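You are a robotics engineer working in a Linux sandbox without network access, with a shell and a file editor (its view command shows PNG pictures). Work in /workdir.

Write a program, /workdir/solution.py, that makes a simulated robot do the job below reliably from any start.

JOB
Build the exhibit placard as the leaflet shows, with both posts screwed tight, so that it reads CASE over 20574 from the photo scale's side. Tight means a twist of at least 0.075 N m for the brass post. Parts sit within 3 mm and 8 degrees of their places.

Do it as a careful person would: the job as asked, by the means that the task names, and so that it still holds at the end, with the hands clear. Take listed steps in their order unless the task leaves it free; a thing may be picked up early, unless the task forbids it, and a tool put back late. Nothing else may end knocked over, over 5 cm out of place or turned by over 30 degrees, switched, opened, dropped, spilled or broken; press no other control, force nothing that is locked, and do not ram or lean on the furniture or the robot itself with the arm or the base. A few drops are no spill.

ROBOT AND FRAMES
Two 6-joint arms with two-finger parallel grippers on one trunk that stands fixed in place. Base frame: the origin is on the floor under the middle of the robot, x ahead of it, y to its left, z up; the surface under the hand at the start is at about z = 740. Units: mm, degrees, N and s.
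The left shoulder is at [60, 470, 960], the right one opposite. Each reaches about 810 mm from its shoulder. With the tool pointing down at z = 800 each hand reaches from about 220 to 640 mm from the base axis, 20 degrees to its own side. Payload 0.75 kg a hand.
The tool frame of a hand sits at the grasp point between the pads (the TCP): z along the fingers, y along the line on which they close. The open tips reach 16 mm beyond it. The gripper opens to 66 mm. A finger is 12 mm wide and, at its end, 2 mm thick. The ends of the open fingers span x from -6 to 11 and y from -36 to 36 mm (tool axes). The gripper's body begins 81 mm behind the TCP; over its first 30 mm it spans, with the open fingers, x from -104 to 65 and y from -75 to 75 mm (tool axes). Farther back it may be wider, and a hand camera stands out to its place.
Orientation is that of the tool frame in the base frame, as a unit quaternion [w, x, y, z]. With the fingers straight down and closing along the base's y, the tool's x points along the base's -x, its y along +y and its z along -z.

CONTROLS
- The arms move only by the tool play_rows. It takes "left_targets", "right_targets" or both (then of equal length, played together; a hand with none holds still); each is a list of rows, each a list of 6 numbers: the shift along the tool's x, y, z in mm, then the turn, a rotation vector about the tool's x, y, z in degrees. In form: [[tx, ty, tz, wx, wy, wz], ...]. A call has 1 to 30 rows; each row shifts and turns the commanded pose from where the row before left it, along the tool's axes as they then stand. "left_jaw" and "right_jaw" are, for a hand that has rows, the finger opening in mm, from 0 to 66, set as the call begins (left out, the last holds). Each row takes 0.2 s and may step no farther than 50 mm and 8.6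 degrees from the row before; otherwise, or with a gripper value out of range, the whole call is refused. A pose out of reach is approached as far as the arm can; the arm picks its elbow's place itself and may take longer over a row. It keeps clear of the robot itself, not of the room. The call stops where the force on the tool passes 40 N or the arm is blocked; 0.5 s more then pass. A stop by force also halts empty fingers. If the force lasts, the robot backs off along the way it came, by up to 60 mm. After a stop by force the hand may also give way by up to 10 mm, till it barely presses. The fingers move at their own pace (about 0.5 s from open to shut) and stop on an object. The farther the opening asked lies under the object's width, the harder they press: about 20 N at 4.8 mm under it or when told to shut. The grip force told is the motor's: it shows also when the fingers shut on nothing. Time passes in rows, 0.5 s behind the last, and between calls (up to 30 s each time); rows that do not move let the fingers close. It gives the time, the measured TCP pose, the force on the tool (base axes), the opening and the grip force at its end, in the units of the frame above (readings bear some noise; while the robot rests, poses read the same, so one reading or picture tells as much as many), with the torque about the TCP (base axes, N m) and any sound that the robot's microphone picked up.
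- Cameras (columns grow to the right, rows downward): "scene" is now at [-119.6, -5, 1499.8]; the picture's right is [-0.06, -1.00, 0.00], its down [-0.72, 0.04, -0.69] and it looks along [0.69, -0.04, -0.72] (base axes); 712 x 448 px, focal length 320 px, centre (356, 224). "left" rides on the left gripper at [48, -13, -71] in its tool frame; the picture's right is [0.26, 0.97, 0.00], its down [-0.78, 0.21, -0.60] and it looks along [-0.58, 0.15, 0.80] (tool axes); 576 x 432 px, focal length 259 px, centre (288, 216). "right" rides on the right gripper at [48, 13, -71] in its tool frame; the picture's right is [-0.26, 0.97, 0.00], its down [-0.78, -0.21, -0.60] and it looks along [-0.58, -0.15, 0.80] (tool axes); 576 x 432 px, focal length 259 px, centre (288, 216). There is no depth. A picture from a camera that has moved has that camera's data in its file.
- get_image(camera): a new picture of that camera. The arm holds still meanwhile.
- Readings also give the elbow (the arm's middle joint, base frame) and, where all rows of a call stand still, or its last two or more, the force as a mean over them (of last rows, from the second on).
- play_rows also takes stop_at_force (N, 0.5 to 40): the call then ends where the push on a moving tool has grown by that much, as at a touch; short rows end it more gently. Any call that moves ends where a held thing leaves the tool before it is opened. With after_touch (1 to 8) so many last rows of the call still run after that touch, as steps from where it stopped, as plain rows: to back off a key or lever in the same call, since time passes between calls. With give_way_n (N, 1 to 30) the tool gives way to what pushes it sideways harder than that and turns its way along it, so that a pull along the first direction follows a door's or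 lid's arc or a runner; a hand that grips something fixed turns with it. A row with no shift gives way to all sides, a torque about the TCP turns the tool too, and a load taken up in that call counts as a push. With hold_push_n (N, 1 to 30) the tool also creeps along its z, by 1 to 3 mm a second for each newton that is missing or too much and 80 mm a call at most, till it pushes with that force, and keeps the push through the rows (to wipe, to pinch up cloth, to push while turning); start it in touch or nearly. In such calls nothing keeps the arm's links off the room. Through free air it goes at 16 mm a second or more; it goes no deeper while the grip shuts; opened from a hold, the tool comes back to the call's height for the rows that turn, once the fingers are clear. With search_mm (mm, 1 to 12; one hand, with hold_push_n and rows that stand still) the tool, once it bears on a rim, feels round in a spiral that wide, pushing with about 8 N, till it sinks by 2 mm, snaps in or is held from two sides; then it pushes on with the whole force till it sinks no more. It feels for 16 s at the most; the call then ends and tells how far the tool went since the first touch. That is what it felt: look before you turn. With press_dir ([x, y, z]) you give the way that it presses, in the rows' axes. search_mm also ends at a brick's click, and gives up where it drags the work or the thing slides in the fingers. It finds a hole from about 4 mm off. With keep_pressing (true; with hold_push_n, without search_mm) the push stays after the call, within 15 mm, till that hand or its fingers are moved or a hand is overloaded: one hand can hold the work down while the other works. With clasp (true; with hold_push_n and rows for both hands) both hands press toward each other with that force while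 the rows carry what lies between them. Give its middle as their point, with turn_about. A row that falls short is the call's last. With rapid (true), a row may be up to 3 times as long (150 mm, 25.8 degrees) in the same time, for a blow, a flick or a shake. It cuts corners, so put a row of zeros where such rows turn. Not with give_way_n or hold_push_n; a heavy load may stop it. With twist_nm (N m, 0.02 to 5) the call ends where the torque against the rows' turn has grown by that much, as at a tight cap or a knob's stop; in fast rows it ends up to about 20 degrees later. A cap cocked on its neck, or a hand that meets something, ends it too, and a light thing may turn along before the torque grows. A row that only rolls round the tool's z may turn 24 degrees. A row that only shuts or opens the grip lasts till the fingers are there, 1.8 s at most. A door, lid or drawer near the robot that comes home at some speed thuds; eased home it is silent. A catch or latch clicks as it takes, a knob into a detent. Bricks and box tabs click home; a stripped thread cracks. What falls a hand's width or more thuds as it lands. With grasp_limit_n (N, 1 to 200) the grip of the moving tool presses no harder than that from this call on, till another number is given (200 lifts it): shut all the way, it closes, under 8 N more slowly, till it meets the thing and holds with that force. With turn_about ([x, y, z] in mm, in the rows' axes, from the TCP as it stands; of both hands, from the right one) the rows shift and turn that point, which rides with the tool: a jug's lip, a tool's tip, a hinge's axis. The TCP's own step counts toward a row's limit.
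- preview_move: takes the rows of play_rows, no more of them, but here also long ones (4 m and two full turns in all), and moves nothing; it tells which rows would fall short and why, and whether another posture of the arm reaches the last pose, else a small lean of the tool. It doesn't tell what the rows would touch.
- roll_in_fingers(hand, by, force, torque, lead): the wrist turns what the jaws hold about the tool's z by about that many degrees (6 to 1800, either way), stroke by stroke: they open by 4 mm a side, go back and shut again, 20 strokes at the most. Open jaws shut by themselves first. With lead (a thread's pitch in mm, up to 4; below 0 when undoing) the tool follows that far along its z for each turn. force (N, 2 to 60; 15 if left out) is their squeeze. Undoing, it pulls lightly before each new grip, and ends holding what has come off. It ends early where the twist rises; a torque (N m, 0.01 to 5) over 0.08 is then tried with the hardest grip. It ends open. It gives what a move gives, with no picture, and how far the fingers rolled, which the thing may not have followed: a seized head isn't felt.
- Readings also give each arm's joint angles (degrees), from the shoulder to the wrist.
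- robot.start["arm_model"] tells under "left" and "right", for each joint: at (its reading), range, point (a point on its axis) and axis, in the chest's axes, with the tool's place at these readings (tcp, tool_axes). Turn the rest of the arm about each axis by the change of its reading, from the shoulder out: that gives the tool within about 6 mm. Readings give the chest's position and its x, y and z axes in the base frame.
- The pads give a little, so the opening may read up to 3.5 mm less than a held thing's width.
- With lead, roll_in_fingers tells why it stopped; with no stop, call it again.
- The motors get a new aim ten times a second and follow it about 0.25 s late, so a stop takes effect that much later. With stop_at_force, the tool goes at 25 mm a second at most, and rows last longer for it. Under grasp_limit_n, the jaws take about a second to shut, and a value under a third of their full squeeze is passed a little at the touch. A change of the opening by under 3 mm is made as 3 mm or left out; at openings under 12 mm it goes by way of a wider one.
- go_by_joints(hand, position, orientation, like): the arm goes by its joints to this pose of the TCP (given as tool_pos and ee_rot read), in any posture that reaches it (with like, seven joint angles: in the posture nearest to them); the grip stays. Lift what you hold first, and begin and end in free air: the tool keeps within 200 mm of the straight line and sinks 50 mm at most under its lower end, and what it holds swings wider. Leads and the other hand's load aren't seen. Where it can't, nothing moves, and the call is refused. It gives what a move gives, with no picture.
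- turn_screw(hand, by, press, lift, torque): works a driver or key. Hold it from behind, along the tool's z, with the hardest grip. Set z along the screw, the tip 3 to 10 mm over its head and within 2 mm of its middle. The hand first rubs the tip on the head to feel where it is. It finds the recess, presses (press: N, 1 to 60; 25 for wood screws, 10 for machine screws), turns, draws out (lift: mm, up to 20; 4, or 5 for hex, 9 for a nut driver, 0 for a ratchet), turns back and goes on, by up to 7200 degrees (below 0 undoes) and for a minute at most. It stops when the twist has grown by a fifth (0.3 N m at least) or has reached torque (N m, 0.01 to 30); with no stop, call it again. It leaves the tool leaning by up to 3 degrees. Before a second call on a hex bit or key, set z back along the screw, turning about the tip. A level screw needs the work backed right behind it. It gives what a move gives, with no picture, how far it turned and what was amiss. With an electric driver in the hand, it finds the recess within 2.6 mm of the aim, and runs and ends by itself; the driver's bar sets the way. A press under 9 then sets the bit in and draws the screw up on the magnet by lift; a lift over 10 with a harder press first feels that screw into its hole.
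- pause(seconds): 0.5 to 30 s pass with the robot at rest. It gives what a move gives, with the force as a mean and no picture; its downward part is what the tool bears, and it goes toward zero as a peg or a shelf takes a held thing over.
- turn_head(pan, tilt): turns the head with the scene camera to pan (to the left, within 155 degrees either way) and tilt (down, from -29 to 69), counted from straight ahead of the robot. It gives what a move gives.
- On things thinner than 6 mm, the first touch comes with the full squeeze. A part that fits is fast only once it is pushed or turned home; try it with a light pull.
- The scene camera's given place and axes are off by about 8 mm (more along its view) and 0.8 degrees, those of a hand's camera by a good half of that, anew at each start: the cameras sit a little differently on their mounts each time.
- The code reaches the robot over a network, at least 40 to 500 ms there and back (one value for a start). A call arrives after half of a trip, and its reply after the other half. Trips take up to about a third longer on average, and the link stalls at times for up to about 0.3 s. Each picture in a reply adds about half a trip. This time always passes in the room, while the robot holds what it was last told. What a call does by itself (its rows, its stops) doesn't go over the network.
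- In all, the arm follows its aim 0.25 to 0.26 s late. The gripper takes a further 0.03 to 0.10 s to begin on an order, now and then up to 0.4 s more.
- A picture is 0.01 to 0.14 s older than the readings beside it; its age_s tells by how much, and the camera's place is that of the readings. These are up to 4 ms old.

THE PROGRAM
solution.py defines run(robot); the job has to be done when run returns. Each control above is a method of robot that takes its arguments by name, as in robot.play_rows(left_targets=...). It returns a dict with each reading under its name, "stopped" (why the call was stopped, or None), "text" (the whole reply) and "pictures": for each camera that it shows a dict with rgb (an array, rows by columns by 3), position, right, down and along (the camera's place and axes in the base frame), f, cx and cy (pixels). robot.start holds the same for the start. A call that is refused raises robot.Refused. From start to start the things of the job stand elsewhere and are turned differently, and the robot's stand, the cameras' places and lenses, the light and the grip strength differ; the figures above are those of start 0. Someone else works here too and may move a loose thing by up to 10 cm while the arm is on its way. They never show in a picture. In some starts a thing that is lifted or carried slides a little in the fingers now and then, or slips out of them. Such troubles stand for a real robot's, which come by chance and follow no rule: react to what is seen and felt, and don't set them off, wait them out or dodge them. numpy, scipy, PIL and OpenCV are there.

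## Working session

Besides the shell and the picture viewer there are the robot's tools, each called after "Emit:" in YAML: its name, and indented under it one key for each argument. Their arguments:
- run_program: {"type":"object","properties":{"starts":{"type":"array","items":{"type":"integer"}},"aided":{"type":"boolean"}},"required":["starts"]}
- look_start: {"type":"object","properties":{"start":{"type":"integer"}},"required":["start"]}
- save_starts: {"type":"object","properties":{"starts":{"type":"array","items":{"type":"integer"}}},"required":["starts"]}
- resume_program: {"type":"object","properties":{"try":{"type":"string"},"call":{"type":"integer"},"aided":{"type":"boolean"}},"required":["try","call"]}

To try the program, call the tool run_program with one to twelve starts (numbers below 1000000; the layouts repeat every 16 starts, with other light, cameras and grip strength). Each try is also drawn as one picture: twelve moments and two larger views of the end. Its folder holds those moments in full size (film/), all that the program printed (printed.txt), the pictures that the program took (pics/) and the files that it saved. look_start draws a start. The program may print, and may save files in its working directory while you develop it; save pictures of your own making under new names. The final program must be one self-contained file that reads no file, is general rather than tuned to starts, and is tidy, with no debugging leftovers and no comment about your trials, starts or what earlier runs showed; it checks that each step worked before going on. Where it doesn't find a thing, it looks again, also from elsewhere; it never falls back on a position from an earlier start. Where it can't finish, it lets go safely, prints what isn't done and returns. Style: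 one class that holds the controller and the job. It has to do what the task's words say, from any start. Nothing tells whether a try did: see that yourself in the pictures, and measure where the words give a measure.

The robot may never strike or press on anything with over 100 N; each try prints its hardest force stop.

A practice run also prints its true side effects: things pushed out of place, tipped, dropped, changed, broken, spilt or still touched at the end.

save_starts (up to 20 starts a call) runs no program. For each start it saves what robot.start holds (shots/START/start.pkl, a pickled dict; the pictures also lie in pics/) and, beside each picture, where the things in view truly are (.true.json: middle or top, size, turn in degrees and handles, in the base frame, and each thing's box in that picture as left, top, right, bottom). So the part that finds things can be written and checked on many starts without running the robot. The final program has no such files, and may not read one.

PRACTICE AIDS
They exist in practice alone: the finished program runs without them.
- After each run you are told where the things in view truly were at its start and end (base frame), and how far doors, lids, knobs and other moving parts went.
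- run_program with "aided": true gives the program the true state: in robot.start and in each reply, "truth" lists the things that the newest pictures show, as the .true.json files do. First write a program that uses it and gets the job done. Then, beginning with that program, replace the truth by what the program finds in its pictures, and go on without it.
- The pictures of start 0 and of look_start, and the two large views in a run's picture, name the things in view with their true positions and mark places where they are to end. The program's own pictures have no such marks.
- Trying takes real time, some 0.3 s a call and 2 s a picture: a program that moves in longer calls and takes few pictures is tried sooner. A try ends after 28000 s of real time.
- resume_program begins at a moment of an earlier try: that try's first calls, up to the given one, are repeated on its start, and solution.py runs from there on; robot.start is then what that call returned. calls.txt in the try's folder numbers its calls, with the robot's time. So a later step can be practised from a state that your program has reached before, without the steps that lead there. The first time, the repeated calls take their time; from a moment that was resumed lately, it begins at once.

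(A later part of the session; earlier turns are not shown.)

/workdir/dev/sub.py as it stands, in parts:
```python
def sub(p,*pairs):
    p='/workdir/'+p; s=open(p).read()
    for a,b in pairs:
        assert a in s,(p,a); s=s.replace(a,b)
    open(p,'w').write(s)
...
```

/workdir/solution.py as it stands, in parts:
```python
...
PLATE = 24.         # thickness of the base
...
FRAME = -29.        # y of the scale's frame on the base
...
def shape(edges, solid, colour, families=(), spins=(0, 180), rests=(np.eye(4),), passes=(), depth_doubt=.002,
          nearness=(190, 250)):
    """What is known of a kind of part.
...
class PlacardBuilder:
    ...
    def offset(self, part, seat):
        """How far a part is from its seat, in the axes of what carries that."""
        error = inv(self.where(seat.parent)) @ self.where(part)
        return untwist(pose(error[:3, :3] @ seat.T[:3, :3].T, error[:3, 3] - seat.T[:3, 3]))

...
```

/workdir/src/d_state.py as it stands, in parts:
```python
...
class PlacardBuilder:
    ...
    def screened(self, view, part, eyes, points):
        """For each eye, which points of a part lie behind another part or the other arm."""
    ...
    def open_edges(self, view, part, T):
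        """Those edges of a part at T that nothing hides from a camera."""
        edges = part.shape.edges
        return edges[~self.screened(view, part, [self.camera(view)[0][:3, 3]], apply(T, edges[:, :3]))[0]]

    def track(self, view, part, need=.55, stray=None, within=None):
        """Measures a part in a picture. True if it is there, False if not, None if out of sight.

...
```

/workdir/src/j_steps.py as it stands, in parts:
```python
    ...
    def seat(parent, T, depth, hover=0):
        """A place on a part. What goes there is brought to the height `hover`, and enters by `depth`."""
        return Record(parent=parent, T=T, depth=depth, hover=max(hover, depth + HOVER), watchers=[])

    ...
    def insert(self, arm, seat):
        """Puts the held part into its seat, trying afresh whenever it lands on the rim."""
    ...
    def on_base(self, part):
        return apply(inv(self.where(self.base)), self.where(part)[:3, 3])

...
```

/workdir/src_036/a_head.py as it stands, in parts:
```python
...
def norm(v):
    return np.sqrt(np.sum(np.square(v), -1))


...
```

```bash
cd /workdir && cat src/j_steps.py
```

```text
    # ------------------------------------------------------------ the steps

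    @staticmethod
    def seat(parent, T, depth, hover=0):
        """A place on a part. What goes there is brought to the height `hover`, and enters by `depth`."""
        return Record(parent=parent, T=T, depth=depth, hover=max(hover, depth + HOVER), watchers=[])

    def bring(self, arm, seat):
        """Carries the held part to its seat. A bar hides that from the hand, so it halts short for a look."""
        self.park(self.other(arm))
        arm.synced = False
        if arm.held.kind in BARS:
            self.travel(arm, self.over(arm, seat, seat.hover + 8, (0, -60)))
            self.check_hold(arm, seat)
        self.travel(arm, self.over(arm, seat, seat.hover))
        self.check_hold(arm, seat)
        if arm.held.kind in TILES:
            self.settle(arm, self.over(arm, seat, seat.hover), arm.held.link.value[:3, 3], within=2.5, tries=2)
            self.line(arm, self.over(arm, seat, seat.depth + HOVER), step=6)

    def insert(self, arm, seat):
        """Puts the held part into its seat, trying afresh whenever it lands on the rim."""
        part, aim = arm.held, np.zeros(2)
        home = {"post": 1, "scale": 2, "rail": 3.5, "title": 3.5}.get(part.kind, SLOT / 2)
        self.bring(arm, seat)
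        for attempt in range(11):
            if attempt % 4 == (0 if part.kind in ("post", "title") else 2):
                self.line(arm, self.over(arm, seat, seat.depth + 10))
                self.watch(arm, seat)
            scatter = self.rng.normal(size=2) * min(attempt // 3, 3) * .4
            if self.peck(arm, seat, aim + scatter) < home + attempt / 10:
                return
            aim = np.clip(aim - .5 * (self.offset(part, seat)[:2] - scatter), -2, 2)
        self.line(arm, self.over(arm, seat, seat.hover), step=6)
        raise Setback("the %s doesn't go into its place" % part.kind)

    def draw_forward(self, arm, seat):
        """Slides the scale's front edge up to the frame, so that its back edge has room to drop in."""
        for pull in (2.5, 4, 5.5):
            if self.offset(arm.held, seat)[1] > -.5:
                self.line(arm, self.over(arm, seat, -3, (0, -pull)), step=2, free=False)
                self.check_hold(arm, seat)

    def perched(self, part, seat):
        """Whether a part is the scale, which lies loose on its frame and may still be tucked in."""
        loose = part.kind == "scale" and not part.parent and part.tucks < 3
        return loose and norm(self.on_base(part) - seat.T[:3, 3]) < 14

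    def tuck(self, scale, seat):
        """Draws a scale that rests on the frame's back bar forward with one finger, till it can drop in."""
        roll, spin, lean = grid((19, 22, 25, 28), (0, 180), range(-30, 31, 10))
        tools = turn(X, roll) @ shift(y=-OPEN / 2) @ turn(Z, spin) @ turn(Y, lean) @ DOWN @ shift(-4, 0, -17)
        around, behind = self.obstacles([], [scale]), 16 + np.clip(self.offset(scale, seat)[1], 2, 8)

        def finger_at(y, back=0):
            return self.where(self.base) @ seat.T @ shift(0, y, 11) @ tools @ shift(z=-back)

        scale.tucks += 1
        costs = np.array([np.maximum(*[self.pose_costs(arm, finger_at(behind, back), OPEN, around) for back in (0, 60)])
                          for arm in self.arms.values()]) + roll / 10 + abs(lean) / 30
        if not np.isfinite(costs.min()):
            raise Setback("no finger gets behind the scale")
        hand, k = np.unravel_index(costs.argmin(), costs.shape)
        arm = self.arms[HANDS[hand]]
        self.park(self.other(arm))
        self.travel(arm, finger_at(behind, 60)[k], OPEN)
        for back in (20, 0):
            self.relocate(self.picture(arm), self.base)
            self.line(arm, finger_at(behind, back)[k], step=6)
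            self.settle(arm, finger_at(behind, back)[k], within=1.2, tries=2)
        self.line(arm, finger_at(9)[k], step=1.5, free=False)
        self.settle(arm, finger_at(9)[k], tries=2)
        for back in (3, 60):
            self.line(arm, finger_at(19, back)[k], step=3, free=False)
        self.attach(scale, self.base, seat.T, [1.5, 1.5, 1.5, 6, 1, .6])

    def sits(self, part, seat):
        """Whether a part, as last measured, is home in its seat."""
        T = self.where(seat.parent) @ seat.T
        gaps = [abs(untwist(inv(T @ spin) @ self.where(part))) for spin in part.shape.spins]
        gap = min(gaps, key=lambda gap: gap[5])
        # A scale may rest on its frame with one edge, so its roll counts toward its height too.
        levers = part.shape.solid[1][0, :2] * [.9, part.kind == "scale"]
        height = self.offset(part, seat)[2] + gap[[4, 3]] * RAD @ levers
        return norm(gap[:2]) < 5 and height < {"scale": 2.2, "post": 3}.get(part.kind, 4.5) and gap[3:].max() < 8

    def confirm(self, part, seat, arm=None):
        """Checks that a part is in its seat: with the hand that just let it go, and if need be with more looks."""
        part.placed = bool(arm and self.track(self.picture(arm), part, .5)) and self.sits(part, seat)
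        for side in (-130, -50):
            if part.placed:
                return
            view = self.look(self.middle(part), [part, self.base], part.shape.nearness, (30, 65),
                             [heading(self.where(self.base)) + side], 35)
            if view:
                self.relocate(view, self.base)
                self.loosen(part.link, [3, 3, 3, 5, 2, 2])
                part.found = self.track(view, part, .5) is not False
            part.placed = part.found and self.sits(part, seat)
        if not part.placed:
            part.turned, part.astray = 0, part.kind in TILES
            self.stand_at(part, self.where(part), [2, 2, 2, 3, 3, 3])
            raise Setback("the %s isn't in its place" % part.kind)

    def put(self, part, seat):
        """Fetches a part and leaves it in its seat."""
        entry, part.placed = self.entry(part, seat), False
        arm, part.tucks = self.fetch(part, entry), 0
        if part.kind in TILES:
            place = part.place
            self.read_row(part.kind)
            if part.place != place or part.flip:
                self.stow(arm)
                raise Setback("the tile was misread")
        self.insert(arm, entry)
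        if part.kind == "scale":
            self.draw_forward(arm, entry)
        self.let_go(arm, seat.parent)
        if part.kind == "scale":
            self.attach(part, seat.parent, seat.T, [1.5, 1.5, 1.5, 6, 1, .6])
        self.confirm(part, seat, arm)

    def plan_stroke(self, post, seat):
        """The arm, and its tool poses from the seat, for the longest stroke round a post with the least lean.

        An arm that is nearly straight sways, so the elbow stays bent if it can.
        """
        angles, around = np.arange(0, 720, 8), self.obstacles([], [post])
        for bend, lean in itertools.product((37, 0), (0, 4, 7, 10, 13, 16)):
            options = []
            for arm, sign in itertools.product(self.arms.values(), (1, -1)):
                tools = shift(z=82) @ turn(Z, -angles) @ turn(Y, sign * lean) @ DOWN
                q = self.joints_for(arm, self.where(seat.parent) @ seat.T @ tools)
                good = (joint_room(q) > 0) & (q[:, 2] > bend) & (self.room(arm, q, 30, around, 10.) > 4)
                good[1:] &= abs(np.diff(q[:, 5])) < 90
                stretches = np.split(np.arange(len(angles)), np.flatnonzero(~good))
                options += [(arm, tools[stretch[1:]]) for stretch in stretches]
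            arm, tools = max(options, key=lambda option: len(option[1]))
            if len(tools) > 9:
                return arm, tools
        raise Setback("the post's top is out of reach")

    def wind(self, arm, seat, tools, width, **options):
        """One stroke round a post of that width, or with open jaws. Gives the angle and the twist (None at a stop)."""
        self.sync(arm)
        for lower in (0, 2, 4, 4):
            self.loosen(seat.parent.link, [.4, .4, 0, 0, 0, .15])
            self.relocate(self.picture(arm), seat.parent, .55)
            poses, zero = self.where(seat.parent) @ seat.T @ shift(z=-lower) @ tools, arm.zero.value
            self.line(arm, poses[0], step=8)
            if self.settle(arm, poses[0], np.zeros(3), within=.9, tries=3) > 2.5:
                self.settle(arm, poses[0], np.zeros(3), within=2, tries=3)
            self.relax(arm)
            self.set_jaw(arm, 0 if width else 30, 4)
            if not width or abs(arm.gap - width) < 2.5:
                break
            self.set_jaw(arm, 30, 3)
        else:
            raise Setback("the fingers missed the post")
        # The stroke aims a little down, so that it never draws the post out of its thread.
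        path = inverse(forward(arm.q + zero) @ inv(poses[0]) @ shift(z=-2) @ poses[1:]) - zero
        done = self.follow(arm, path, rest=0, free=False, **options)
        torque = self.reading[arm.hand + "_ft_torque"][2] if done else None
        reached = norm(untwist(inv(poses) @ self.where(arm))[:, 3:]).argmin()
        self.set_jaw(arm, 30, 3)
        self.follow(arm, self.joints_for(arm, poses[reached::-1]), free=False)
        return reached * norm(untwist(inv(poses[0]) @ poses[1])[3:]), torque

    def screw(self, post, seat):
        """Runs an entered post down by its shaft, then tightens it by its collar, where the grip gives more twist."""
        arm, shaft = self.plan_stroke(post, seat)
        collar = turn(Z, np.arange(20, -21, -4)) @ shift(z=-39.5) @ shaft[len(shaft) // 2] @ shift(-3.5, 0, -12)
        self.park(self.other(arm))
        self.travel(arm, self.within_reach(arm, self.where(seat.parent) @ seat.T @ shift(z=72) @ shaft[0]), 40)
        self.relocate(self.picture(arm), seat.parent, .55)
        self.line(arm, self.where(seat.parent) @ seat.T @ shaft[0])
        for more in (0, 360, 720):
            torque = 0
            while post.turned < more + (1350 if torque is None else 2100):
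                turned, torque = self.wind(arm, seat, shaft, 11, twist_nm=.05)
                post.turned += max(turned, 50)
            # A stroke with open jaws tells how much of the twist that is read is the wrist's own friction.
            friction, twists = self.wind(arm, seat, collar, 0)[1] or 0, []
            while len(twists) < 3 or len(twists) < 6 and sorted(twists)[-2] < TIGHT:
                twists.append((self.wind(arm, seat, collar, 15.3)[1] or 0) - friction)
            post.twist = max(post.twist, sorted(twists)[-2], .001)
            if post.twist >= TIGHT:
                break
        self.line(arm, self.within_reach(arm, shift(z=100) @ self.where(arm)))
        self.attach(post, seat.parent, seat.T @ shift(z=-THREAD), [.2, .2, 1, .3, .3, .1])

    def entry(self, part, seat):
        """Where a part is let go. The hand must lean away from the title, so the scale goes in by its front edge."""
        tilted = shift(0, -10, 0) @ turn(X, SCALE_ROLL) @ shift(0, 12, 0) if part.kind == "scale" else np.eye(4)
        return self.seat(seat.parent, seat.T @ tilted, seat.depth, OVER_TILES * (part.kind in TILES))

    def foreseen(self, task, before=(), but=None):
        """A task's obstacles as they will be once some others are done, and were another part not there."""
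        built = [moved(self.where(other.seat.parent) @ other.seat.T, other.part.shape.solid) for other in before]
        return joined([self.obstacles([], [task.part, but] + [other.part for other in before])] + built)

    def bring_forward(self, task, tasks):
        """Moves a loose part to a handier place if it is out of reach, or will be when the placard has grown."""
        part, before = task.part, [other for other in tasks if other.step <= task.step and other is not task]
        later, seat = self.foreseen(task, before), self.entry(part, task.seat)
        cost = min(hold.take for hold in self.holds(part, seat, later, later))
        try:
            hold = self.plan(part, seat, later=later) if before and cost > 4.5 else None
        except Setback:
            hold = None
        stuck = part.kind in BARS and min(cost, hold.take if hold else cost) > HOPELESS
        by_end = self.plan_drag(part) if stuck and self.middle(part)[2] < TABLE + 60 else None
        if by_end:
            self.drag(part, by_end)
        elif hold and hold.take < cost - 1:
            self.pick(part, hold)
            self.set_down(hold.arm, hold.station)

    def ease(self, task, before=(), but=None):
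        """The least cost of taking a task's part and of giving it to its seat."""
        around = self.foreseen(task, before, but)
        holds = self.holds(task.part, self.entry(task.part, task.seat), around, around)
        return np.min([(hold.take, hold.give) for hold in holds], axis=0, initial=NO_GRIP).sum()

    def choose(self, due):
        """The task to do first, in the order in which the parts are least in one another's way."""
        cost = functools.cache(lambda i, before: self.ease(due[i], [due[k] for k in before]))

        def total(order):
            return 4 * due[order[0]].part.failures + sum(cost(i, frozenset(order[:n])) for n, i in enumerate(order))

        return due[min(itertools.permutations(range(len(due))), key=total)[0]]

    def move_aside(self, task, spots):
        """Sets a task's part down as far from some spots as there is room for. False if that can't be done."""
        for berth in (150., 100., 60.):
            try:
                hold = self.plan(task.part, self.entry(task.part, task.seat), later=ROOM,
                                 avoid=(pose(place=spots), np.full(spots.shape, berth)))
            except Setback:
                continue
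            self.pick(task.part, hold)
            self.set_down(hold.arm, hold.station)
            return True
        return False

    def make_room(self, task, tasks):
        """Moves aside the loose parts that lie on a task's seat or keep the hands from it, or else its own part."""
        seat = self.where(task.seat.parent) @ task.seat.T
        frames, halves = moved(shift(z=np.array([0., 30]))[:, None] @ seat, task.part.shape.solid)
        spots, cost = np.array([self.middle(task.part), seat[:3, 3]]), self.ease(task)
        for other in tasks:
            if other is task or other.part.parent or other.part.shape is SHAPES["post"]:
                continue
            blocks = clearance(frames, halves, moved(self.where(other.part), other.part.shape.solid)).min() < 1
            near = cost > AWKWARD and norm(spots - self.middle(other.part)).min() < 260
            if blocks or near and self.ease(task, but=other.part) < cost - 3:
                if self.move_aside(other, spots):
                    cost = self.ease(task)
                elif blocks:
                    raise Setback("the %s is in the way" % other.part.kind)
        if cost >= NO_GRIP and task.part.astray and not task.part.parent:
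            self.rake(task.part)

    # ------------------------------------------------------------ the job

    def on_base(self, part):
        return apply(inv(self.where(self.base)), self.where(part)[:3, 3])

    def tasks(self):
        """The leaflet's steps, with each part's seat."""
        rail_foot, title_foot = PLATE + SHOULDER - 2 * THREAD, PLATE + POST - 2 * THREAD - SOCKET
        rail, title, scale = (self.every(kind)[0] for kind in BARS)

        def rightness(post):
            x, y, z = self.on_base(post)
            return x if norm([abs(x) - HOLE, y - ROW, z - PLATE]) < 15 else x / 1000

        posts = sorted(self.every("post"), key=rightness)
        numbers, letters = (self.read_row(kind) for kind in TILES)
        steps = [[(post, side * HOLE, ROW, PLATE - THREAD, THREAD) for post, side in zip(posts, (-1, 1))],
                 [(tile, PITCH * (tile.place - 2), ROW, PLATE - SLOT, SLOT) for tile in numbers],
                 [(rail, 0, ROW, rail_foot, POST - SHOULDER)],
                 [(tile, PITCH * (tile.place - 1.5), ROW, rail_foot + 18 - SLOT, SLOT) for tile in letters],
                 [(title, 0, ROW, title_foot, SOCKET)], [(scale, 0, FRAME, PLATE, 4)]]
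        tasks = [Record(step=step, part=part, seat=self.seat(self.base, shift(x, y, z), depth))
                 for step, rows in enumerate(steps) for part, x, y, z, depth in rows]
        for task in tasks:
            if task.part.kind == "letter" and rail.placed:
                facing = turn(Z, 180 * (rail.link.value[0, 0] < 0))
                task.seat.parent, task.seat.T = rail, facing @ shift(0, -ROW, -rail_foot) @ task.seat.T
        return tasks

    def open_tasks(self):
        return [task for task in self.tasks()
                if not task.part.placed or task.part.kind == "post" and not task.part.twist]

    def do(self, part, seat):
        """Does what is still to be done for one part."""
        part.failures += 1
        if self.perched(part, seat):
            self.tuck(part, seat)
            self.confirm(part, seat)
        elif not hasattr(part.parent, "hand") and self.sits(part, seat):
            self.attach(part, seat.parent, inv(self.where(seat.parent)) @ self.where(part), np.ones(6))
            self.confirm(part, seat)
        else:
            self.put(part, seat)
        if part.kind == "post":
            self.screw(part, seat)

    def work(self):
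        """Does the open tasks, step by step."""
        cleared = None
        while self.open_tasks():
            tasks = self.open_tasks()
            due = [task for task in tasks if task.step == tasks[0].step]
            # After a setback a part gets one more try from the hand; then it is set down and taken afresh.
            begun = [task for task in due if hasattr(task.part.parent, "hand") and task.part.failures % 2
                     or self.perched(task.part, task.seat)]
            if begun:
                self.do(begun[0].part, begun[0].seat)
                continue
            for arm in self.arms.values():
                self.stow(arm)
            covered = {"rail": "number", "title": "letter"}.get(due[0].part.kind)
            if covered and not due[0].part.failures:
                self.check_over([covered])
            if due[0].step != cleared:
                cleared = due[0].step
                for task in tasks:
                    if task.part.kind != "post" and not task.part.parent:
                        self.bring_forward(task, tasks)
            task = self.choose(due)
            self.make_room(task, tasks)
            self.do(task.part, task.seat)

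    def review(self, kinds):
        """Looks at the placard from the front. Gives the tasks, for those kinds of part, that don't seem done."""
        parts = [part for part in self.parts if part.kind in kinds]
        verdicts = {id(part): set() for part in parts}
        for x in (-80, 80):
            near = [part for part in parts if self.on_base(part)[0] * x > -800]
            middle = apply(self.where(self.base), [x, 0, np.mean([self.on_base(part)[2] for part in near]) + 25])
            view = self.look(middle, near, (170, 230), (25, 45), [heading(self.where(self.base)) - 90], 25)
            for part in near if view and self.relocate(view, self.base) else ():
                self.loosen(part.link, [1, 1, 1, .4 if part.kind in ("rail", "title") else 2, 1, .3])
                verdicts[id(part)].add(self.track(view, part, .5))
        return [task for task in self.tasks() if task.part.kind in kinds and (
            verdicts[id(task.part)] - {None} == {False} or not self.sits(task.part, task.seat)
            or task.part.kind in TILES and task.part.flip)]

    def check_over(self, kinds):
        """Gives the parts of those kinds that seem wrong. Those of the last kind are still free, and are done again."""
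        wrong = [task.part for task in self.review(kinds)]
        again = [part for part in wrong if part.kind == kinds[-1] and part.rejections < 3]
        for part in again:
            part.placed, part.rejections = False, part.rejections + 1
            self.stand_at(part, self.where(part), [1, 1, 1, 2, 2, 2])
        if again:
            raise Setback("a %s doesn't look right from the front" % kinds[-1])
        return wrong

    def recover(self):
        """After a setback, notes what has slipped out and draws the hands back."""
        self.upset, self.unseen = True, boxes()
        for arm in self.arms.values():
            part = arm.held
            if part and arm.gap < 6:
                self.attach(part, None, self.where(part), np.zeros(6))
                arm.held, part.found = None, False
            if arm.held:
                self.line(arm, self.within_reach(arm, shift(z=100) @ self.where(arm)))
                self.check_hold(arm, swing=35)
            elif self.room(arm, arm.q[None], arm.gap)[0] < 20:
                self.set_jaw(arm, min(max(arm.gap + RELEASE, 30), OPEN))
                self.line(arm, self.within_reach(arm, self.where(arm) @ shift(z=-55)))

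    def finish(self):
        """Sets down whatever is still held, and draws both hands clear."""
        for arm in self.arms.values():
            try:
                self.stow(arm)
                self.park(arm)
            except self.troubles as trouble:
                print("The %s hand isn't clear: %s." % (arm.hand, trouble))

    def build(self):
        amiss = []
        for attempt in range(16):
            try:
                if attempt:
                    self.recover()
                if not self.base.measured:
                    self.calibrate()
                self.survey()
                self.work()
                amiss = ["a %s isn't seen in its place" % part.kind for part in self.check_over(TILES + BARS)]
                break
            except self.troubles as trouble:
                print("Setback: %s." % trouble)
        amiss += ["the %s isn't fitted" % task.part.kind for task in self.open_tasks()]
        amiss += ["a post may not be tight" for post in self.every("post") if post.placed and post.twist < TIGHT]
        self.finish()
        print("Not done: %s." % "; ".join(amiss) if amiss else "The placard is built.")


def run(robot):
    PlacardBuilder(robot).build()
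```

```bash
cd /workdir && cat dev/roll.py dev/sub.py dev/build.py && grep -n "scale" src/b_parts.py src/a_head.py && grep -n "def offset" -A8 src/*.py
```

```text
import sys,pickle,numpy as np; sys.path.insert(0,'/workdir/dev'); import replay
np.set_printoptions(precision=1,suppress=True,linewidth=200)
for src,n,run in (('038_start77',830,'043_start77'),('038_start33',836,'044_start33'),('038_start67',747,'045_start67'),('038_start239',1016,'046_start239')):
    m=replay.load('/workdir/runs/%s/solution.py'%run); st=pickle.load(open('/workdir/dev/states/state_%s_%d.pkl'%(src,n),'rb'))
    start,log=pickle.load(open('/workdir/runs/%s/log.pkl'%run,'rb'))
    def init(s,r):
        s.__dict__.update(st); s.robot=r; s.troubles=m.Setback,ValueError,r.Refused
        for p in s.parts:
            p.shape=m.BARE_POST if p.shape=='BARE' else m.SHAPES[p.kind]
            for k in ('tucks','rejections'): p.__dict__.setdefault(k,0)
    m.PlacardBuilder.__init__=init; m._print=lambda *a:None
    track=m.Dev.track
    def hook(s,view,part,*a,**k):
        if part.kind=='scale' and view.arm and not hasattr(part.parent,'hand') and m.norm(s.on_base(part)-[0,-29,24])<15:
            seat=s.where(s.base)@m.shift(0,-29,24); cam=s.camera(view)[0]; T=m.inv(cam)@seat; E=s.open_edges(view,part,seat); out=[]; keep=s.rng; s.rng=np.random.default_rng(1)
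            bars=m.moved(s.where(s.base),m.boxes((-105,105,-45,-42,24,30),(-105,105,-16,-13,24,30),(-105,-102,-45,-13,24,30),(102,105,-45,-13,24,30)))
            for e in (E,E[~m.hidden(cam[:3,3],m.apply(seat,E[:,:3]),bars)],E[E[:,2]>7]):
                f=m.PlacardBuilder.match(s,view,T,e,np.diag([1.5,1.5,1.5,6,1,.6])**2+.1*np.eye(6)); out.append('%s %.2f'%(f.change[1:4],f.share) if f else '-')
            s.rng=keep; tr=[(t['centre'][2],t['tilt']) for c in s.robot.log[-2:] for t in c[2].get('truth',[]) if t['name']=='photo scale'][-1:]
            print(run,len(s.robot.log),tr,*['%-26s'%o for o in out],flush=True)
        return track(s,view,part,*a,**k)
    m.Dev.track=hook
    try: m._exp(m.Dev(replay.Fake(start,log,10**6)))
    except (replay.Stop,KeyError): pass
def sub(p,*pairs):
    p='/workdir/'+p; s=open(p).read()
    for a,b in pairs:
        assert a in s,(p,a); s=s.replace(a,b)
    open(p,'w').write(s)
def cut(p,a,b,new):
    p='/workdir/'+p; s=open(p).read(); i=s.index(a); j=s.index(b,i) if b else len(s); open(p,'w').write(s[:i]+new+s[j:])
import sys,glob
files=sorted(glob.glob('/workdir/src/*.py'))
src=''.join(open(f).read() for f in files)
if len(sys.argv)>1:
    for a,b in (("            if likeness.max() > .55 and","            self.dbg(view, tile, k, size, grey, likeness, contrast, weight)\n"),("        return ways[best][0], poses[best]","        self.merit = merits\n")):
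        assert a in src,a; src=src.replace(a,b+a)
    src+='\n'+open('/workdir/dev/devlib.py').read()+'\n'
    for f in sys.argv[1:]: src+=open(f).read()
open('/workdir/solution.py','w').write(src)
open('/workdir/dev/sol.py','w').write(src)
src/b_parts.py:6:BARS = ("rail", "title", "scale")
src/b_parts.py:11:FRAME = -29.        # y of the scale's frame on the base
src/b_parts.py:27:SCALE_ROLL = 28     # how far the scale is tilted as it goes in
src/b_parts.py:71:def scale_edges():
src/b_parts.py:179:    "scale": bar_shape(scale_edges(), 200, 24, 16, CHEQUERED, 19.5),
src/h_handle.py:142:    def offset(self, part, seat):
src/h_handle.py-143-        """How far a part is from its seat, in the axes of what carries that."""
src/h_handle.py-144-        error = inv(self.where(seat.parent)) @ self.where(part)
src/h_handle.py-145-        return untwist(pose(error[:3, :3] @ seat.T[:3, :3].T, error[:3, 3] - seat.T[:3, 3]))
src/h_handle.py-146-
src/h_handle.py-147-    def height(self, part, seat):
src/h_handle.py-148-        """How far the higher end of a part is above its seat."""
src/h_handle.py-149-        offset = self.offset(part, seat)
src/h_handle.py-150-        return offset[2] + abs(offset[4]) * RAD * part.shape.solid[1][0, 0] * .9
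```

```bash
cd /workdir && cat src/b_parts.py src/h_handle.py
```

```text
# ---------------------------------------------------------------- the parts

TEXT = {"number": "20574", "letter": "CASE"}
TIGHT = .075        # N m, the least twist on a post
TILES = ("number", "letter")
BARS = ("rail", "title", "scale")

TABLE = 740.        # height of the table's top
PLATE = 24.         # thickness of the base
ROW = 20.           # y of the slots and the posts on the base
FRAME = -29.        # y of the scale's frame on the base
PITCH = 48.         # from one slot to the next
SLOT = 12.          # depth of a slot
HOLE = 138.         # x of the posts on the base
POST = 132.         # length of a post
STUB = 10.          # height at which its collar begins
SHOULDER = 50.      # height at which its collar ends
THREAD = 4.         # how far it sinks into its hole, and again as it is screwed in
SOCKET = 22.        # how far it reaches into the title
STORED = 30.        # how much of a stored post its stand hides
PAIR = 30.          # half the distance between the stored posts

SPREAD = 20         # how much wider than a part the jaws open to take it
RELEASE = 12        # and to let it go
HOVER = 16          # how far over its seat's rim a part is brought
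OVER_TILES = 68     # the height from which a tile comes down between its neighbours
SCALE_ROLL = 28     # how far the scale is tilted as it goes in
NUDGED = np.array([7, 7, .1, .1, .1, 4])    # the scatter of a part that may have been pushed

RELAY = 3           # the cost of setting a part down on its way
AWKWARD = 7         # the cost of a move above which room is made for it
HOPELESS = 11       # the cost of a grip above which a bar is first drawn nearer
NO_GRIP = 30        # the cost that stands for no grip at all

# The table, the wall behind it and the robot's trunk. The other kits lie at the table's two ends; they
# and the area between them are given with y counted from the middle of this kit's place.
DESK = boxes((150, 1200, -1200, 1200, 0, TABLE))
ROOM = joined([DESK, boxes((850, 1200, -1200, 1200, TABLE, 2000), (-200, 170, -560, 560, 0, 835),
                           (-200, 140, -560, 560, 835, 910), (-200, 40, -100, 100, 910, 1600))])
KITS = boxes((150, 1200, 720, 1300, TABLE, TABLE + 80), (320, 475, 615, 720, TABLE, TABLE + 25),
             (660, 1200, 670, 1300, TABLE, TABLE + 270), (150, 1200, -1300, -620, TABLE, TABLE + 50),
             (300, 480, -620, -505, TABLE, TABLE + 50), (480, 1200, -1300, -505, TABLE, TABLE + 160))
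WORK_AREA = np.array([[215, -540], [790, 610]])


def base_edges():
    rows = [outline((-160, 160, -55, 55, 2.5, PLATE), BLUE, 5)]
    rows += [patch((PITCH * i, ROW, PLATE), 20.6 * X, 6.6 * Y, DARK, 3) for i in range(-2, 3)]
    for s in (-1, 1):
        rows += [ring((s * HOLE, ROW, PLATE), 3.2, DARK, 10), ring((s * HOLE, -35, PLATE + .5), 3.7, GOLD, 10)]
        long = outline((-100, 100, FRAME + 13 * s, FRAME + 15.8 * s, PLATE, PLATE + 4), GOLD, 5)
        short = outline((101.6 * s, 104.4 * s, FRAME - 11, FRAME + 11, PLATE, PLATE + 4), GOLD, 3)
        rows += [long[abs(long[:, 3]) > .5], short[abs(short[:, 4]) > .5]]
    return np.vstack(rows)


def rail_edges():
    return np.vstack([outline((-152, 152, -12, 12, 0, 18), BLUE, 4)]
                     + [patch((PITCH * (i - 1.5), 0, 18), 20.6 * X, 6.6 * Y, DARK, 3) for i in range(4)]
                     + [ring((s * HOLE, 0, 18), 6.8, DARK, 16) for s in (-1, 1)])


def title_edges():
    """The bar's outline, its sockets, and its two labels, which don't count in a grazing view."""
    labels = np.vstack([patch((0, 11.2 * s, 18), -126 * s * X, 14.5 * Z, WHITE, 5) for s in (-1, 1)])
    labels[:, 8] = -.25
    sockets = [ring((s * HOLE, 0, 0), 6.5, DARK, 24, -Z) for s in (-1, 1)]
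    return np.vstack([outline((-152, 152, -11, 11, 0, 36), BLUE, 3), labels] + sockets)


def scale_edges():
    squares = np.vstack([patch((x, 5 if i % 2 == 0 else -5, 16), 5 * X, 5 * Y, DARK, 3)
                         for i, x in enumerate(range(-95, 100, 10))])
    rim = outline((-100, 100, -12, 12, 0, 16), GREY, 3)
    return np.vstack([rim, squares[(abs(squares[:, 4]) > .5) & (abs(squares[:, 0]) < 99)]])


def block_edges():
    slots = [patch((x, y, 16), 21 * X, 7 * Y, DARK, 6) for x in (-58, 0, 58) for y in (-62, 0, 62)]
    return np.vstack(slots + [outline((-90, 90, -80, 80, 0, 16), GOLD, 5)])


def post_edges(foot):
    """The edges of a post that shows from the height `foot` up."""
    shoulder = ring(SHOULDER * Z, 7.9, DARK, 24, rim=True)
    shoulder = edge_points(shoulder[:, :3], -shoulder[:, 3:6], DARK, shoulder[:, 9:12])
    return np.vstack([rod(SHOULDER + 8, POST - 5, 5.6, GOLD, 3), rod(foot, SHOULDER, 7.7, GOLD, 2.5), shoulder,
                      ring(POST * Z, 3.6, GOLD, 14, rim=True), ring(foot * Z, 7.8, GOLD, 40, -Z, rim=True)])


def grips(width, along, height, spins, leans, cost=0., back=0., rest=np.eye(4)):
    """Tool poses, in a part's frame, with the pads on it as it lies in a rest. A negative lean puts the camera low."""
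    x, spin, lean = grid(along, spins, leans)
    poses = inv(rest) @ shift(x, 0, height) @ turn(Z, spin) @ turn(Y, lean) @ DOWN @ shift(*-PAD - back * Z)
    return poses, np.full(len(x), width), cost + abs(x) / 25 + np.maximum(lean, 0) / 60


def lying(span, axis, angles):
    """The poses in which a box lies on the table when it is turned about an axis."""
    (frame,), (half,) = boxes(span)
    turns = turn(axis, angles)
    return shift(z=abs(turns[:, 2, :3]) @ half) @ turns @ inv(frame)


def shape(edges, solid, colour, families=(), spins=(0, 180), rests=(np.eye(4),), passes=(), depth_doubt=.002,
          nearness=(190, 250)):
    """What is known of a kind of part.

    `colour` is the least of each mix that it has over the table, and the share of it that has them.
    `spins` are the turns that leave it the same, `rests` the ways it may lie, the usual one first, and
    `passes` the rolls at which one hand may pass it to the other. `depth_doubt` tells how well one
    picture ranges it, and `nearness` how far off to look at it.
    """
    return Record(edges=edges, solid=solid, colour=np.array(colour[:4]), fill=colour[4], spins=turn(Z, spins),
                  grips=[np.concatenate(column) for column in zip(*families)], rests=np.array(rests),
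                  passes=turn(X, passes), depth_doubt=depth_doubt, nearness=nearness)


def bar_shape(edges, length, width, height, colour, pad):
    span = (-length / 2, length / 2, -width / 2, width / 2, 0, height)
    rests = lying(span, X, [0, 90, 180, 270])
    families = [grips(width, (-22, 0, 22), pad, (0, 180), range(-35, 36, 7)),
                grips(width, (-36, 36), pad, (0, 180), range(-49, 50, 7), cost=1.5)]
    families += [grips(across, (-30, 0, 30), max(up - 11, 15), (0, 180), range(-48, 49, 16), cost=2, rest=rest)
                 for rest, (across, up) in zip(rests[1:], ((height, width), (width, height), (height, width)))]
    return shape(edges, boxes(span), colour, families, rests=rests, passes=(45, 135, 225, 315))


def tile_shape(tint, colour):
    span = (-20, 20, -6, 6, 0, 50)
    standing, flat = lying(span, Y, [0, 90, 180, 270]), lying(span, X, [90, 270])
    families = [grips(12, [0], 38, (0, 180), range(-50, 51, 10)),
                grips(12, (-9, 0, 9), 43, (0, 180), range(-60, 61, 10), cost=1),
                grips(40, [0], 38, (90, 270), range(-45, 46, 15), cost=1.5, back=2),
                grips(40, [0], 36, (90, 270), (-62, -55, 55, 62), cost=1.5, back=10)]
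    families += [grips(12, [0], pad, (0, 180), range(-50, 51, 25), cost=2, rest=rest)
                 for rest, pad in zip(standing[1:], (28, 38, 28))]
    families += [grips(40, (0,), 6, (90, 270), (-20, 0, 20), cost=back / 3 - 1, back=back, rest=rest)
                 for rest in flat for back in (9, 12)]
    families += [grips(50, (0,), 6, (0, 180), (-25, 0, 25), cost=4, back=10, rest=rest) for rest in flat]
    return shape(outline(span, tint, 2, 1.5), boxes(span), colour, families, [0], [*standing, *flat],
                 depth_doubt=.008, nearness=(130, 170))


def post_shape(foot):
    spins = range(0, 360, 15)
    families = [grips(16, [0], 45, spins, (-30, -40, -50)), grips(11, [0], POST - 14, spins, (-50, -60), cost=1)]
    if foot == STUB:
        families += [grips(16, [0], 38, spins, (-52, -62, -80, -100), cost=2, back=7)]
        families += [grips(11, [0], pad, spins, (-60, -85, -115), cost=2, back=7) for pad in (80, POST - 14)]
    solid = boxes((-6, 6, -6, 6, foot - STUB, POST), (-8, 8, -8, 8, foot, SHOULDER))
    rests = [shift(z=6), shift(z=8) @ turn(Y, 91) @ shift(z=-SHOULDER)]
    return shape(post_edges(foot), solid, BRASS, families, spins, rests, (0, 0, 30, 60), .025, (150, 200))


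def leaflet_shape():
    lean = turn(X, -28)
    edges = patch(apply(lean, 149 * Z), 210 * X, apply(lean, 149 * Z), WHITE, 12)
    edges = np.vstack([edges, straight(-210 * X, 210 * X, BLUE, 6, -Y)])
    return shape(edges, moved(lean, boxes((-210, 210, 0, 8, 0, 298))), PAPER)


def pair_shape(post):
    """Two stored posts side by side."""
    sides = [shift(x) for x in (-PAIR, PAIR)]
    edges = np.vstack([np.c_[apply(side, post.edges[:, :3]), post.edges[:, 3:]] for side in sides])
    solid = joined(moved(side, (post.solid[0][:1], post.solid[1][:1])) for side in sides)
    return shape(edges, solid, BRASS, rests=post.rests[:1])


NAVY, LABELLED = (.4, -.15, -9, -9, .7), (.2, -9, -9, -9, .7)
PAPER, CHEQUERED = (.14, -9, -9, .12, .7), (.14, -9, -9, .12, .5)
YELLOW, BRASS, WOOD = (-9, -9, .42, -9, .75), (-9, -9, .2, -9, .6), (-9, -9, .07, .08, .6)
SHAPES = {
    "base": shape(base_edges(), boxes((-160, 160, -55, 55, 0, PLATE)), NAVY, nearness=(200, 280)),
    "rail": bar_shape(rail_edges(), 304, 24, 18, NAVY, 15),
    "title": bar_shape(title_edges(), 304, 22, 36, LABELLED, 25),
    "leaflet": leaflet_shape(),
    "scale": bar_shape(scale_edges(), 200, 24, 16, CHEQUERED, 19.5),
    "block": shape(block_edges(), boxes((-90, 90, -80, 80, 0, 16)), WOOD),
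    "post": post_shape(STORED),
    "letter": tile_shape(GOLD, YELLOW),
    "number": tile_shape(GREY, PAPER),
}
COUNTS = {"letter": 4, "number": 5, "post": 2}
SCENERY = ("leaflet", "block")
BARE_POST, POST_PAIR = post_shape(STUB), pair_shape(SHAPES["post"])

# The turns that leave a tile's outline the same; and where its two glyphs are: middle, right, up and height.
FLIPS = shift(z=25) @ np.array([np.eye(4), turn(Z, 180), turn(Y, 180), turn(X, 180)]) @ shift(z=-25)
MARKS = (((0, -6, 30.5), X, Z, 29), ((0, 0, 50), X, Y, 8.6))

    # ------------------------------------------------------------ handling

    def sight(self, arm, part):
        """Measures a part that the hand is about to take."""
        view, was = self.picture(arm), self.middle(part)
        gone = self.relocate(view, part) is False or norm(self.middle(part) - was) > 25
        if gone or not part.parent and part.failures < 4 and self.has_slid(view, part):
            part.found = part.parent is not None
            raise Setback("the %s is not where it was" % part.kind)

    def in_hand(self, arm, sigmas):
        """The covariance of a held part for errors given in the tool's axes, about the pads."""
        carry = adjoint(inv(arm.held.link.value) @ shift(*PAD))
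        return carry @ np.diag(np.square(sigmas)) @ carry.T

    @staticmethod
    def off_collar(arm):
        """Whether the fingers have slid from a post's collar to its thinner shaft."""
        return arm.held.kind == "post" and 6 < arm.gap < 12.5 < arm.width

    def check_hold(self, arm, seat=None, swing=8):
        """Measures how a part sits in the fingers, and with the same pictures where its seat is."""
        part = arm.held
        if arm.gap < 6:
            raise Setback("the %s has slipped out" % part.kind)
        if self.off_collar(arm):
            arm.width = 11
            self.attach(part, arm, part.link.value @ shift(z=-22), [2, 2, 10, 4, 4, 1])
        self.loosen(part.link, self.in_hand(arm, [.25, .05, .25, .05, .3, .05]))
        seen = []
        for eye in [*seat.watchers, arm] if seat else [arm]:
            view = self.picture(eye)
            if seat:
                seen.append(self.relocate(view, self.base, .45))
            if seat and seat.parent is not self.base:
                self.track(view, seat.parent, .35)
            self.track(view, part, .5, self.in_hand(arm, [6, .3, 7, .4, swing, .4]))
        if False in seen and True not in seen and part.failures < 3:
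            raise Setback("the base is not where it was")

    def watch(self, arm, seat):
        """Has the free hand's camera look on from the side, as the holder's own sees depth poorly."""
        part, foot = arm.held, self.where(arm.held)[:3, 3]
        eye = apply(self.where(arm), arm.mount.value[:3, 3]) - foot
        distance, width = ((230, 300), 15) if part.kind in BARS else ((160, 230), 30)
        view = self.look(foot + 25 * Z, [part, self.base], distance, (22, 45),
                         np.arctan2(eye[1], eye[0]) / RAD + np.array([-90, 90]), width)
        seat.watchers = [view and view.arm]
        self.check_hold(arm, seat)
        if view and part.astray and part.kind in BARS:
            self.weigh_bar(view, part)
            if tilt(self.where(part)) > 90:
                raise Setback("the %s is upside down" % part.kind)
        if view and part.kind == "title":
            shifts = np.arange(-20, 21, 2)
            slid = shifts[(self.lengthwise(view, part, shifts) - abs(shifts) / 5).argmax()]
            part.link.value = part.link.value @ shift(slid)
            self.loosen(part.link, [3, 0, 0, 0, 0, 0])

    def grasp(self, part, hold):
        """Shuts a hand on a part, and gives the pose in which that lay. A grip that fails is shunned from then on."""
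        arm = hold.arm
        if self.other(arm).held is not part:
            self.park(self.other(arm))
        arm.misses.append(self.where(part) @ hold.approach)
        self.travel(arm, self.where(part) @ hold.approach @ shift(z=-65), hold.opening)
        self.sight(arm, part)
        self.line(arm, self.where(part) @ hold.approach @ shift(z=-24))
        self.sight(arm, part)
        self.line(arm, self.where(part) @ hold.approach, step=8)
        if self.settle(arm, self.where(part) @ hold.approach, within=1.2, tries=2) > 12:
            raise Setback("the fingers don't get round the %s" % part.kind)
        error = untwist(shift(*-PAD) @ inv(self.where(arm)) @ self.where(part) @ hold.approach @ shift(*PAD))
        askew = norm(untwist(inv(hold.grip) @ hold.approach)[3:])
        self.set_jaw(arm, 0, 5)
        if abs(arm.gap - hold.width + 1) > 4:
            raise Setback("the grip on the %s failed" % part.kind)
        arm.misses.pop()
        arm.held, arm.width, lay = part, hold.width, self.where(part)
        self.attach(part, arm, shift(*PAD) @ twist(error * [1, 0, 1, 0, 1, 0]) @ shift(*-PAD) @ inv(hold.grip), [0] * 6)
        sigmas = np.array([1, .4, .8, .6, 4 if part.kind == "post" else 1, .4])
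        self.loosen(part.link, self.in_hand(arm, sigmas + askew * np.array([.1, 0, .05, .3, .1, .05])))
        return lay

    def pick(self, part, hold):
        """Takes a part from where it lies, or from the other hand."""
        arm, lay = hold.arm, self.grasp(part, hold)
        if self.other(arm).held is part:
            self.let_go(self.other(arm))
        else:
            self.lift(arm, lay)
        part.shape = BARE_POST if part.kind == "post" else part.shape
        self.check_hold(arm)

    def lift(self, arm, lay):
        """Lifts what was gripped at `lay`. A stored post that slides is still in its hole, and is left there."""
        part, taken = arm.held, self.where(arm)
        self.line(arm, self.within_reach(arm, shift(z=45 if part.kind == "post" else 60) @ taken, 600), step=6)
        if part.shape is SHAPES["post"] and self.off_collar(arm):
            self.line(arm, shift(z=28) @ taken, step=4, free=False)
            self.let_go(arm)
            self.stand_at(part, lay, [3, 3, .2, 3, 3, 1])
            raise Setback("the post has slid in the fingers")

    def drag(self, part, hold):
        """Draws a bar along the table to the hold's station."""
        lay = self.grasp(part, hold)
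        self.line(hold.arm, shift(*(hold.station - lay)[:2, 3], 3) @ self.where(hold.arm), step=6, free=False)
        self.let_go(hold.arm)
        self.loosen(part.link, self.levelled(part, [3, 3, 2, 3, 1, 2]))

    def rake(self, part):
        """Draws a fallen part that no grip reaches away from what is next to it."""
        stroke = self.plan_rake(part)
        if stroke is None:
            return
        arm, was = stroke.arm, self.middle(part)
        self.park(self.other(arm))
        self.travel(arm, stroke.tools[0] @ shift(z=-40), OPEN)
        self.take_in(self.picture(arm))
        first, *tools = shift(*self.middle(part) - was) @ stroke.tools
        self.line(arm, first, jaw=0)
        self.settle(arm, first, within=1.2)
        for tool in [*tools, tools[-1] @ shift(z=-60)]:
            self.line(arm, tool, step=3, free=False)
        part.found = False
        raise Setback("the %s had to be drawn free" % part.kind)

    def let_go(self, arm, parent=None):
        """Opens the jaws a little and draws them back. What they held is left with `parent`."""
        part, arm.held = arm.held, None
        if part.parent is arm:
            self.attach(part, parent, inv(self.where(parent)) @ self.where(part), [1, 1, 1, 1.5, 1.5, 1.5])
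        self.relax(arm)
        self.set_jaw(arm, arm.width + RELEASE, 4)
        self.line(arm, self.within_reach(arm, self.where(arm) @ shift(z=-50), 600), step=8)

    def over(self, arm, seat, height, aim=(0, 0)):
        """The tool pose that has the held part at a height over its seat."""
        return self.where(seat.parent) @ shift(*aim, height) @ seat.T @ inv(arm.held.link.value)

    def offset(self, part, seat):
        """How far a part is from its seat, in the axes of what carries that."""
        error = inv(self.where(seat.parent)) @ self.where(part)
        return untwist(pose(error[:3, :3] @ seat.T[:3, :3].T, error[:3, 3] - seat.T[:3, 3]))

    def height(self, part, seat):
        """How far the higher end of a part is above its seat."""
        offset = self.offset(part, seat)
        return offset[2] + abs(offset[4]) * RAD * part.shape.solid[1][0, 0] * .9

    def lower(self, arm, seat, aim, level, step=4.):
        """Lowers the held part step by step till it is borne, or down to a height over its seat."""
        wanted = height = self.offset(arm.held, seat)[2]
        while height - wanted < (4 if arm.force[2] > 5 else 8) and wanted > level:
            wanted -= step
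            if not self.line(arm, self.over(arm, seat, wanted, aim), step=3, free=False):
                break
            height = self.offset(arm.held, seat)[2]

    def peck(self, arm, seat, aim):
        """Brings the held part down on its seat from just above. Gives the height at which it is borne."""
        self.line(arm, self.over(arm, seat, seat.depth + 10, aim))
        self.check_hold(arm, seat)
        if self.settle(arm, self.over(arm, seat, seat.depth + 3.5, aim), arm.held.link.value[:3, 3], within=.6) > 9:
            raise Setback("the %s is caught on something" % arm.held.kind)
        for level in [*np.arange(seat.depth - 10, 8, -24), -12]:
            self.lower(arm, seat, aim, level)
            self.check_hold(arm, seat)
            if self.height(arm.held, seat) > level + 5:
                break
        if arm.held.kind == "title" and self.offset(arm.held, seat)[2] < seat.depth - 5:
            self.coax(arm, seat)
        return self.height(arm.held, seat)

    def coax(self, arm, seat):
        """Swings a title that is on one post only, till it drops onto both. Lifted, it could cant and stick."""
        for swing in (0, 1.5, -1.5, 3, -3, 4.5, -4.5):
            if self.height(arm.held, seat) > 3.5:
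                self.line(arm, self.over(arm, seat, self.offset(arm.held, seat)[2] - 2, (0, swing)), step=1, free=False)
                self.lower(arm, seat, (0, swing), -12)
                self.check_hold(arm, seat)

    def set_down(self, arm, T):
        """Leaves the held part on the table."""
        seat = self.seat(None, T, 0)
        self.park(self.other(arm))
        self.travel(arm, self.over(arm, seat, 20))
        self.check_hold(arm)
        self.line(arm, self.over(arm, seat, 6))
        self.line(arm, self.over(arm, seat, -3), step=3, free=False)
        part = arm.held
        self.let_go(arm)
        self.stand_at(part, shift(*(self.where(part) - T)[:2, 3]) @ T, [2, 2, .2, .1, .1, 3])

    def stow(self, arm):
        """Sets down what a hand holds, if anything, wherever that is easiest."""
        if arm.held:
            stations = self.stations(arm.held)
            if not len(stations):
                raise Setback("there is no room to set the %s down" % arm.held.kind)
            costs = self.pose_costs(arm, stations @ inv(arm.held.link.value), OPEN, self.obstacles([], [arm.held]))
            self.set_down(arm, stations[(costs + tilt(stations) / 20).argmin()])

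    def fetch(self, part, seat):
        """Gets a part into a hand that can bring it to its seat, and turns the seat to suit."""
        for moves in range(7):
            hold = self.plan(part, seat, RELAY * (1 + moves))
            if hold.arm is not part.parent:
                self.pick(part, hold)
            if hold.station is None:
                seat.T = seat.T @ hold.spin
                return hold.arm
            if hold.aloft:
                self.park(self.other(hold.arm))
                self.travel(hold.arm, hold.station @ inv(part.link.value))
                self.check_hold(hold.arm)
            else:
                self.set_down(hold.arm, hold.station)
        raise Setback("the %s can't be brought within reach" % part.kind)
```

```bash
cd /workdir && python3 - <<'EOF'
import sys; sys.path.insert(0,'dev')
from sub import sub
sub('src/d_state.py',('''        edges = part.shape.edges
        return edges[~self.screened(''','''        edges = part.shape.edges
        if part.kind == "scale" and not hasattr(part.parent, "hand"):
            framed = norm(self.on_base(part) - [0, FRAME, PLATE]) < 15
            edges = edges[edges[:, 2] > 7] if framed else edges     # The frame hides the scale's foot.
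        return edges[~self.screened('''))
sub('src/j_steps.py',('''        loose = part.kind == "scale" and not part.parent and part.tucks < 3
        return loose and norm(self.on_base(part) - seat.T[:3, 3]) < 14
''','''        loose, offset = part.kind == "scale" and not part.parent, self.on_base(part) - seat.T[:3, 3]
        return loose and part.tucks < 3 and norm(offset) < 14 and offset[1] > -4
'''))
EOF
python3 dev/build.py && python3 -m py_compile solution.py && awk 'length>120' src/*.py; grep -o "def [a-z_]*" solution.py | sort | uniq -d; grep -n "^class\|open(\|pickle" solution.py; python3 -m pyflakes solution.py 2>&1 | head; rm -rf src_047; cp -r src src_047; cp solution.py dev/plain_047.py; cat src/a_head.py | head -40
```

```text
669:class PlacardBuilder:
python3.13: No module named pyflakes
"""Builds the exhibit placard with two arms, in the order of the leaflet.

Lengths are in mm and angles in degrees. A pose is a 4x4 matrix, and most helpers also take
stacks of poses. A part's frame sits in the middle of its foot, with x along it, z up and its
front toward -y.

The robot's readings are some millimetres and degrees off, so every part is found, and every grip and
fit is checked, by matching a model of the part's edges to the pictures. A step that goes wrong raises
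a Setback, after which the table is surveyed afresh and the open steps are taken up again.
"""
import functools
import itertools
from types import SimpleNamespace as Record

import cv2
import numpy as np
from scipy.spatial.transform import Rotation

X, Y, Z = np.eye(3)
RAD = np.pi / 180


# ---------------------------------------------------------------- poses and boxes

def pose(rotation=np.eye(3), place=(0, 0, 0)):
    rotation, place = np.asarray(rotation, float), np.asarray(place, float)
    T = np.zeros(np.broadcast_shapes(rotation.shape[:-2], place.shape[:-1]) + (4, 4))
    T[..., :3, :3], T[..., :3, 3], T[..., 3, 3] = rotation, place, 1
    return T


def shift(x=0, y=0, z=0):
    return pose(place=np.stack(np.broadcast_arrays(x, y, z), -1))


def turn(axis, angle):
    angle = np.asarray(angle, float)[..., None, None] * RAD
    cross = np.cross(np.eye(3), axis)
    return pose(np.eye(3) + np.sin(angle) * cross + (1 - np.cos(angle)) * cross @ cross)
```

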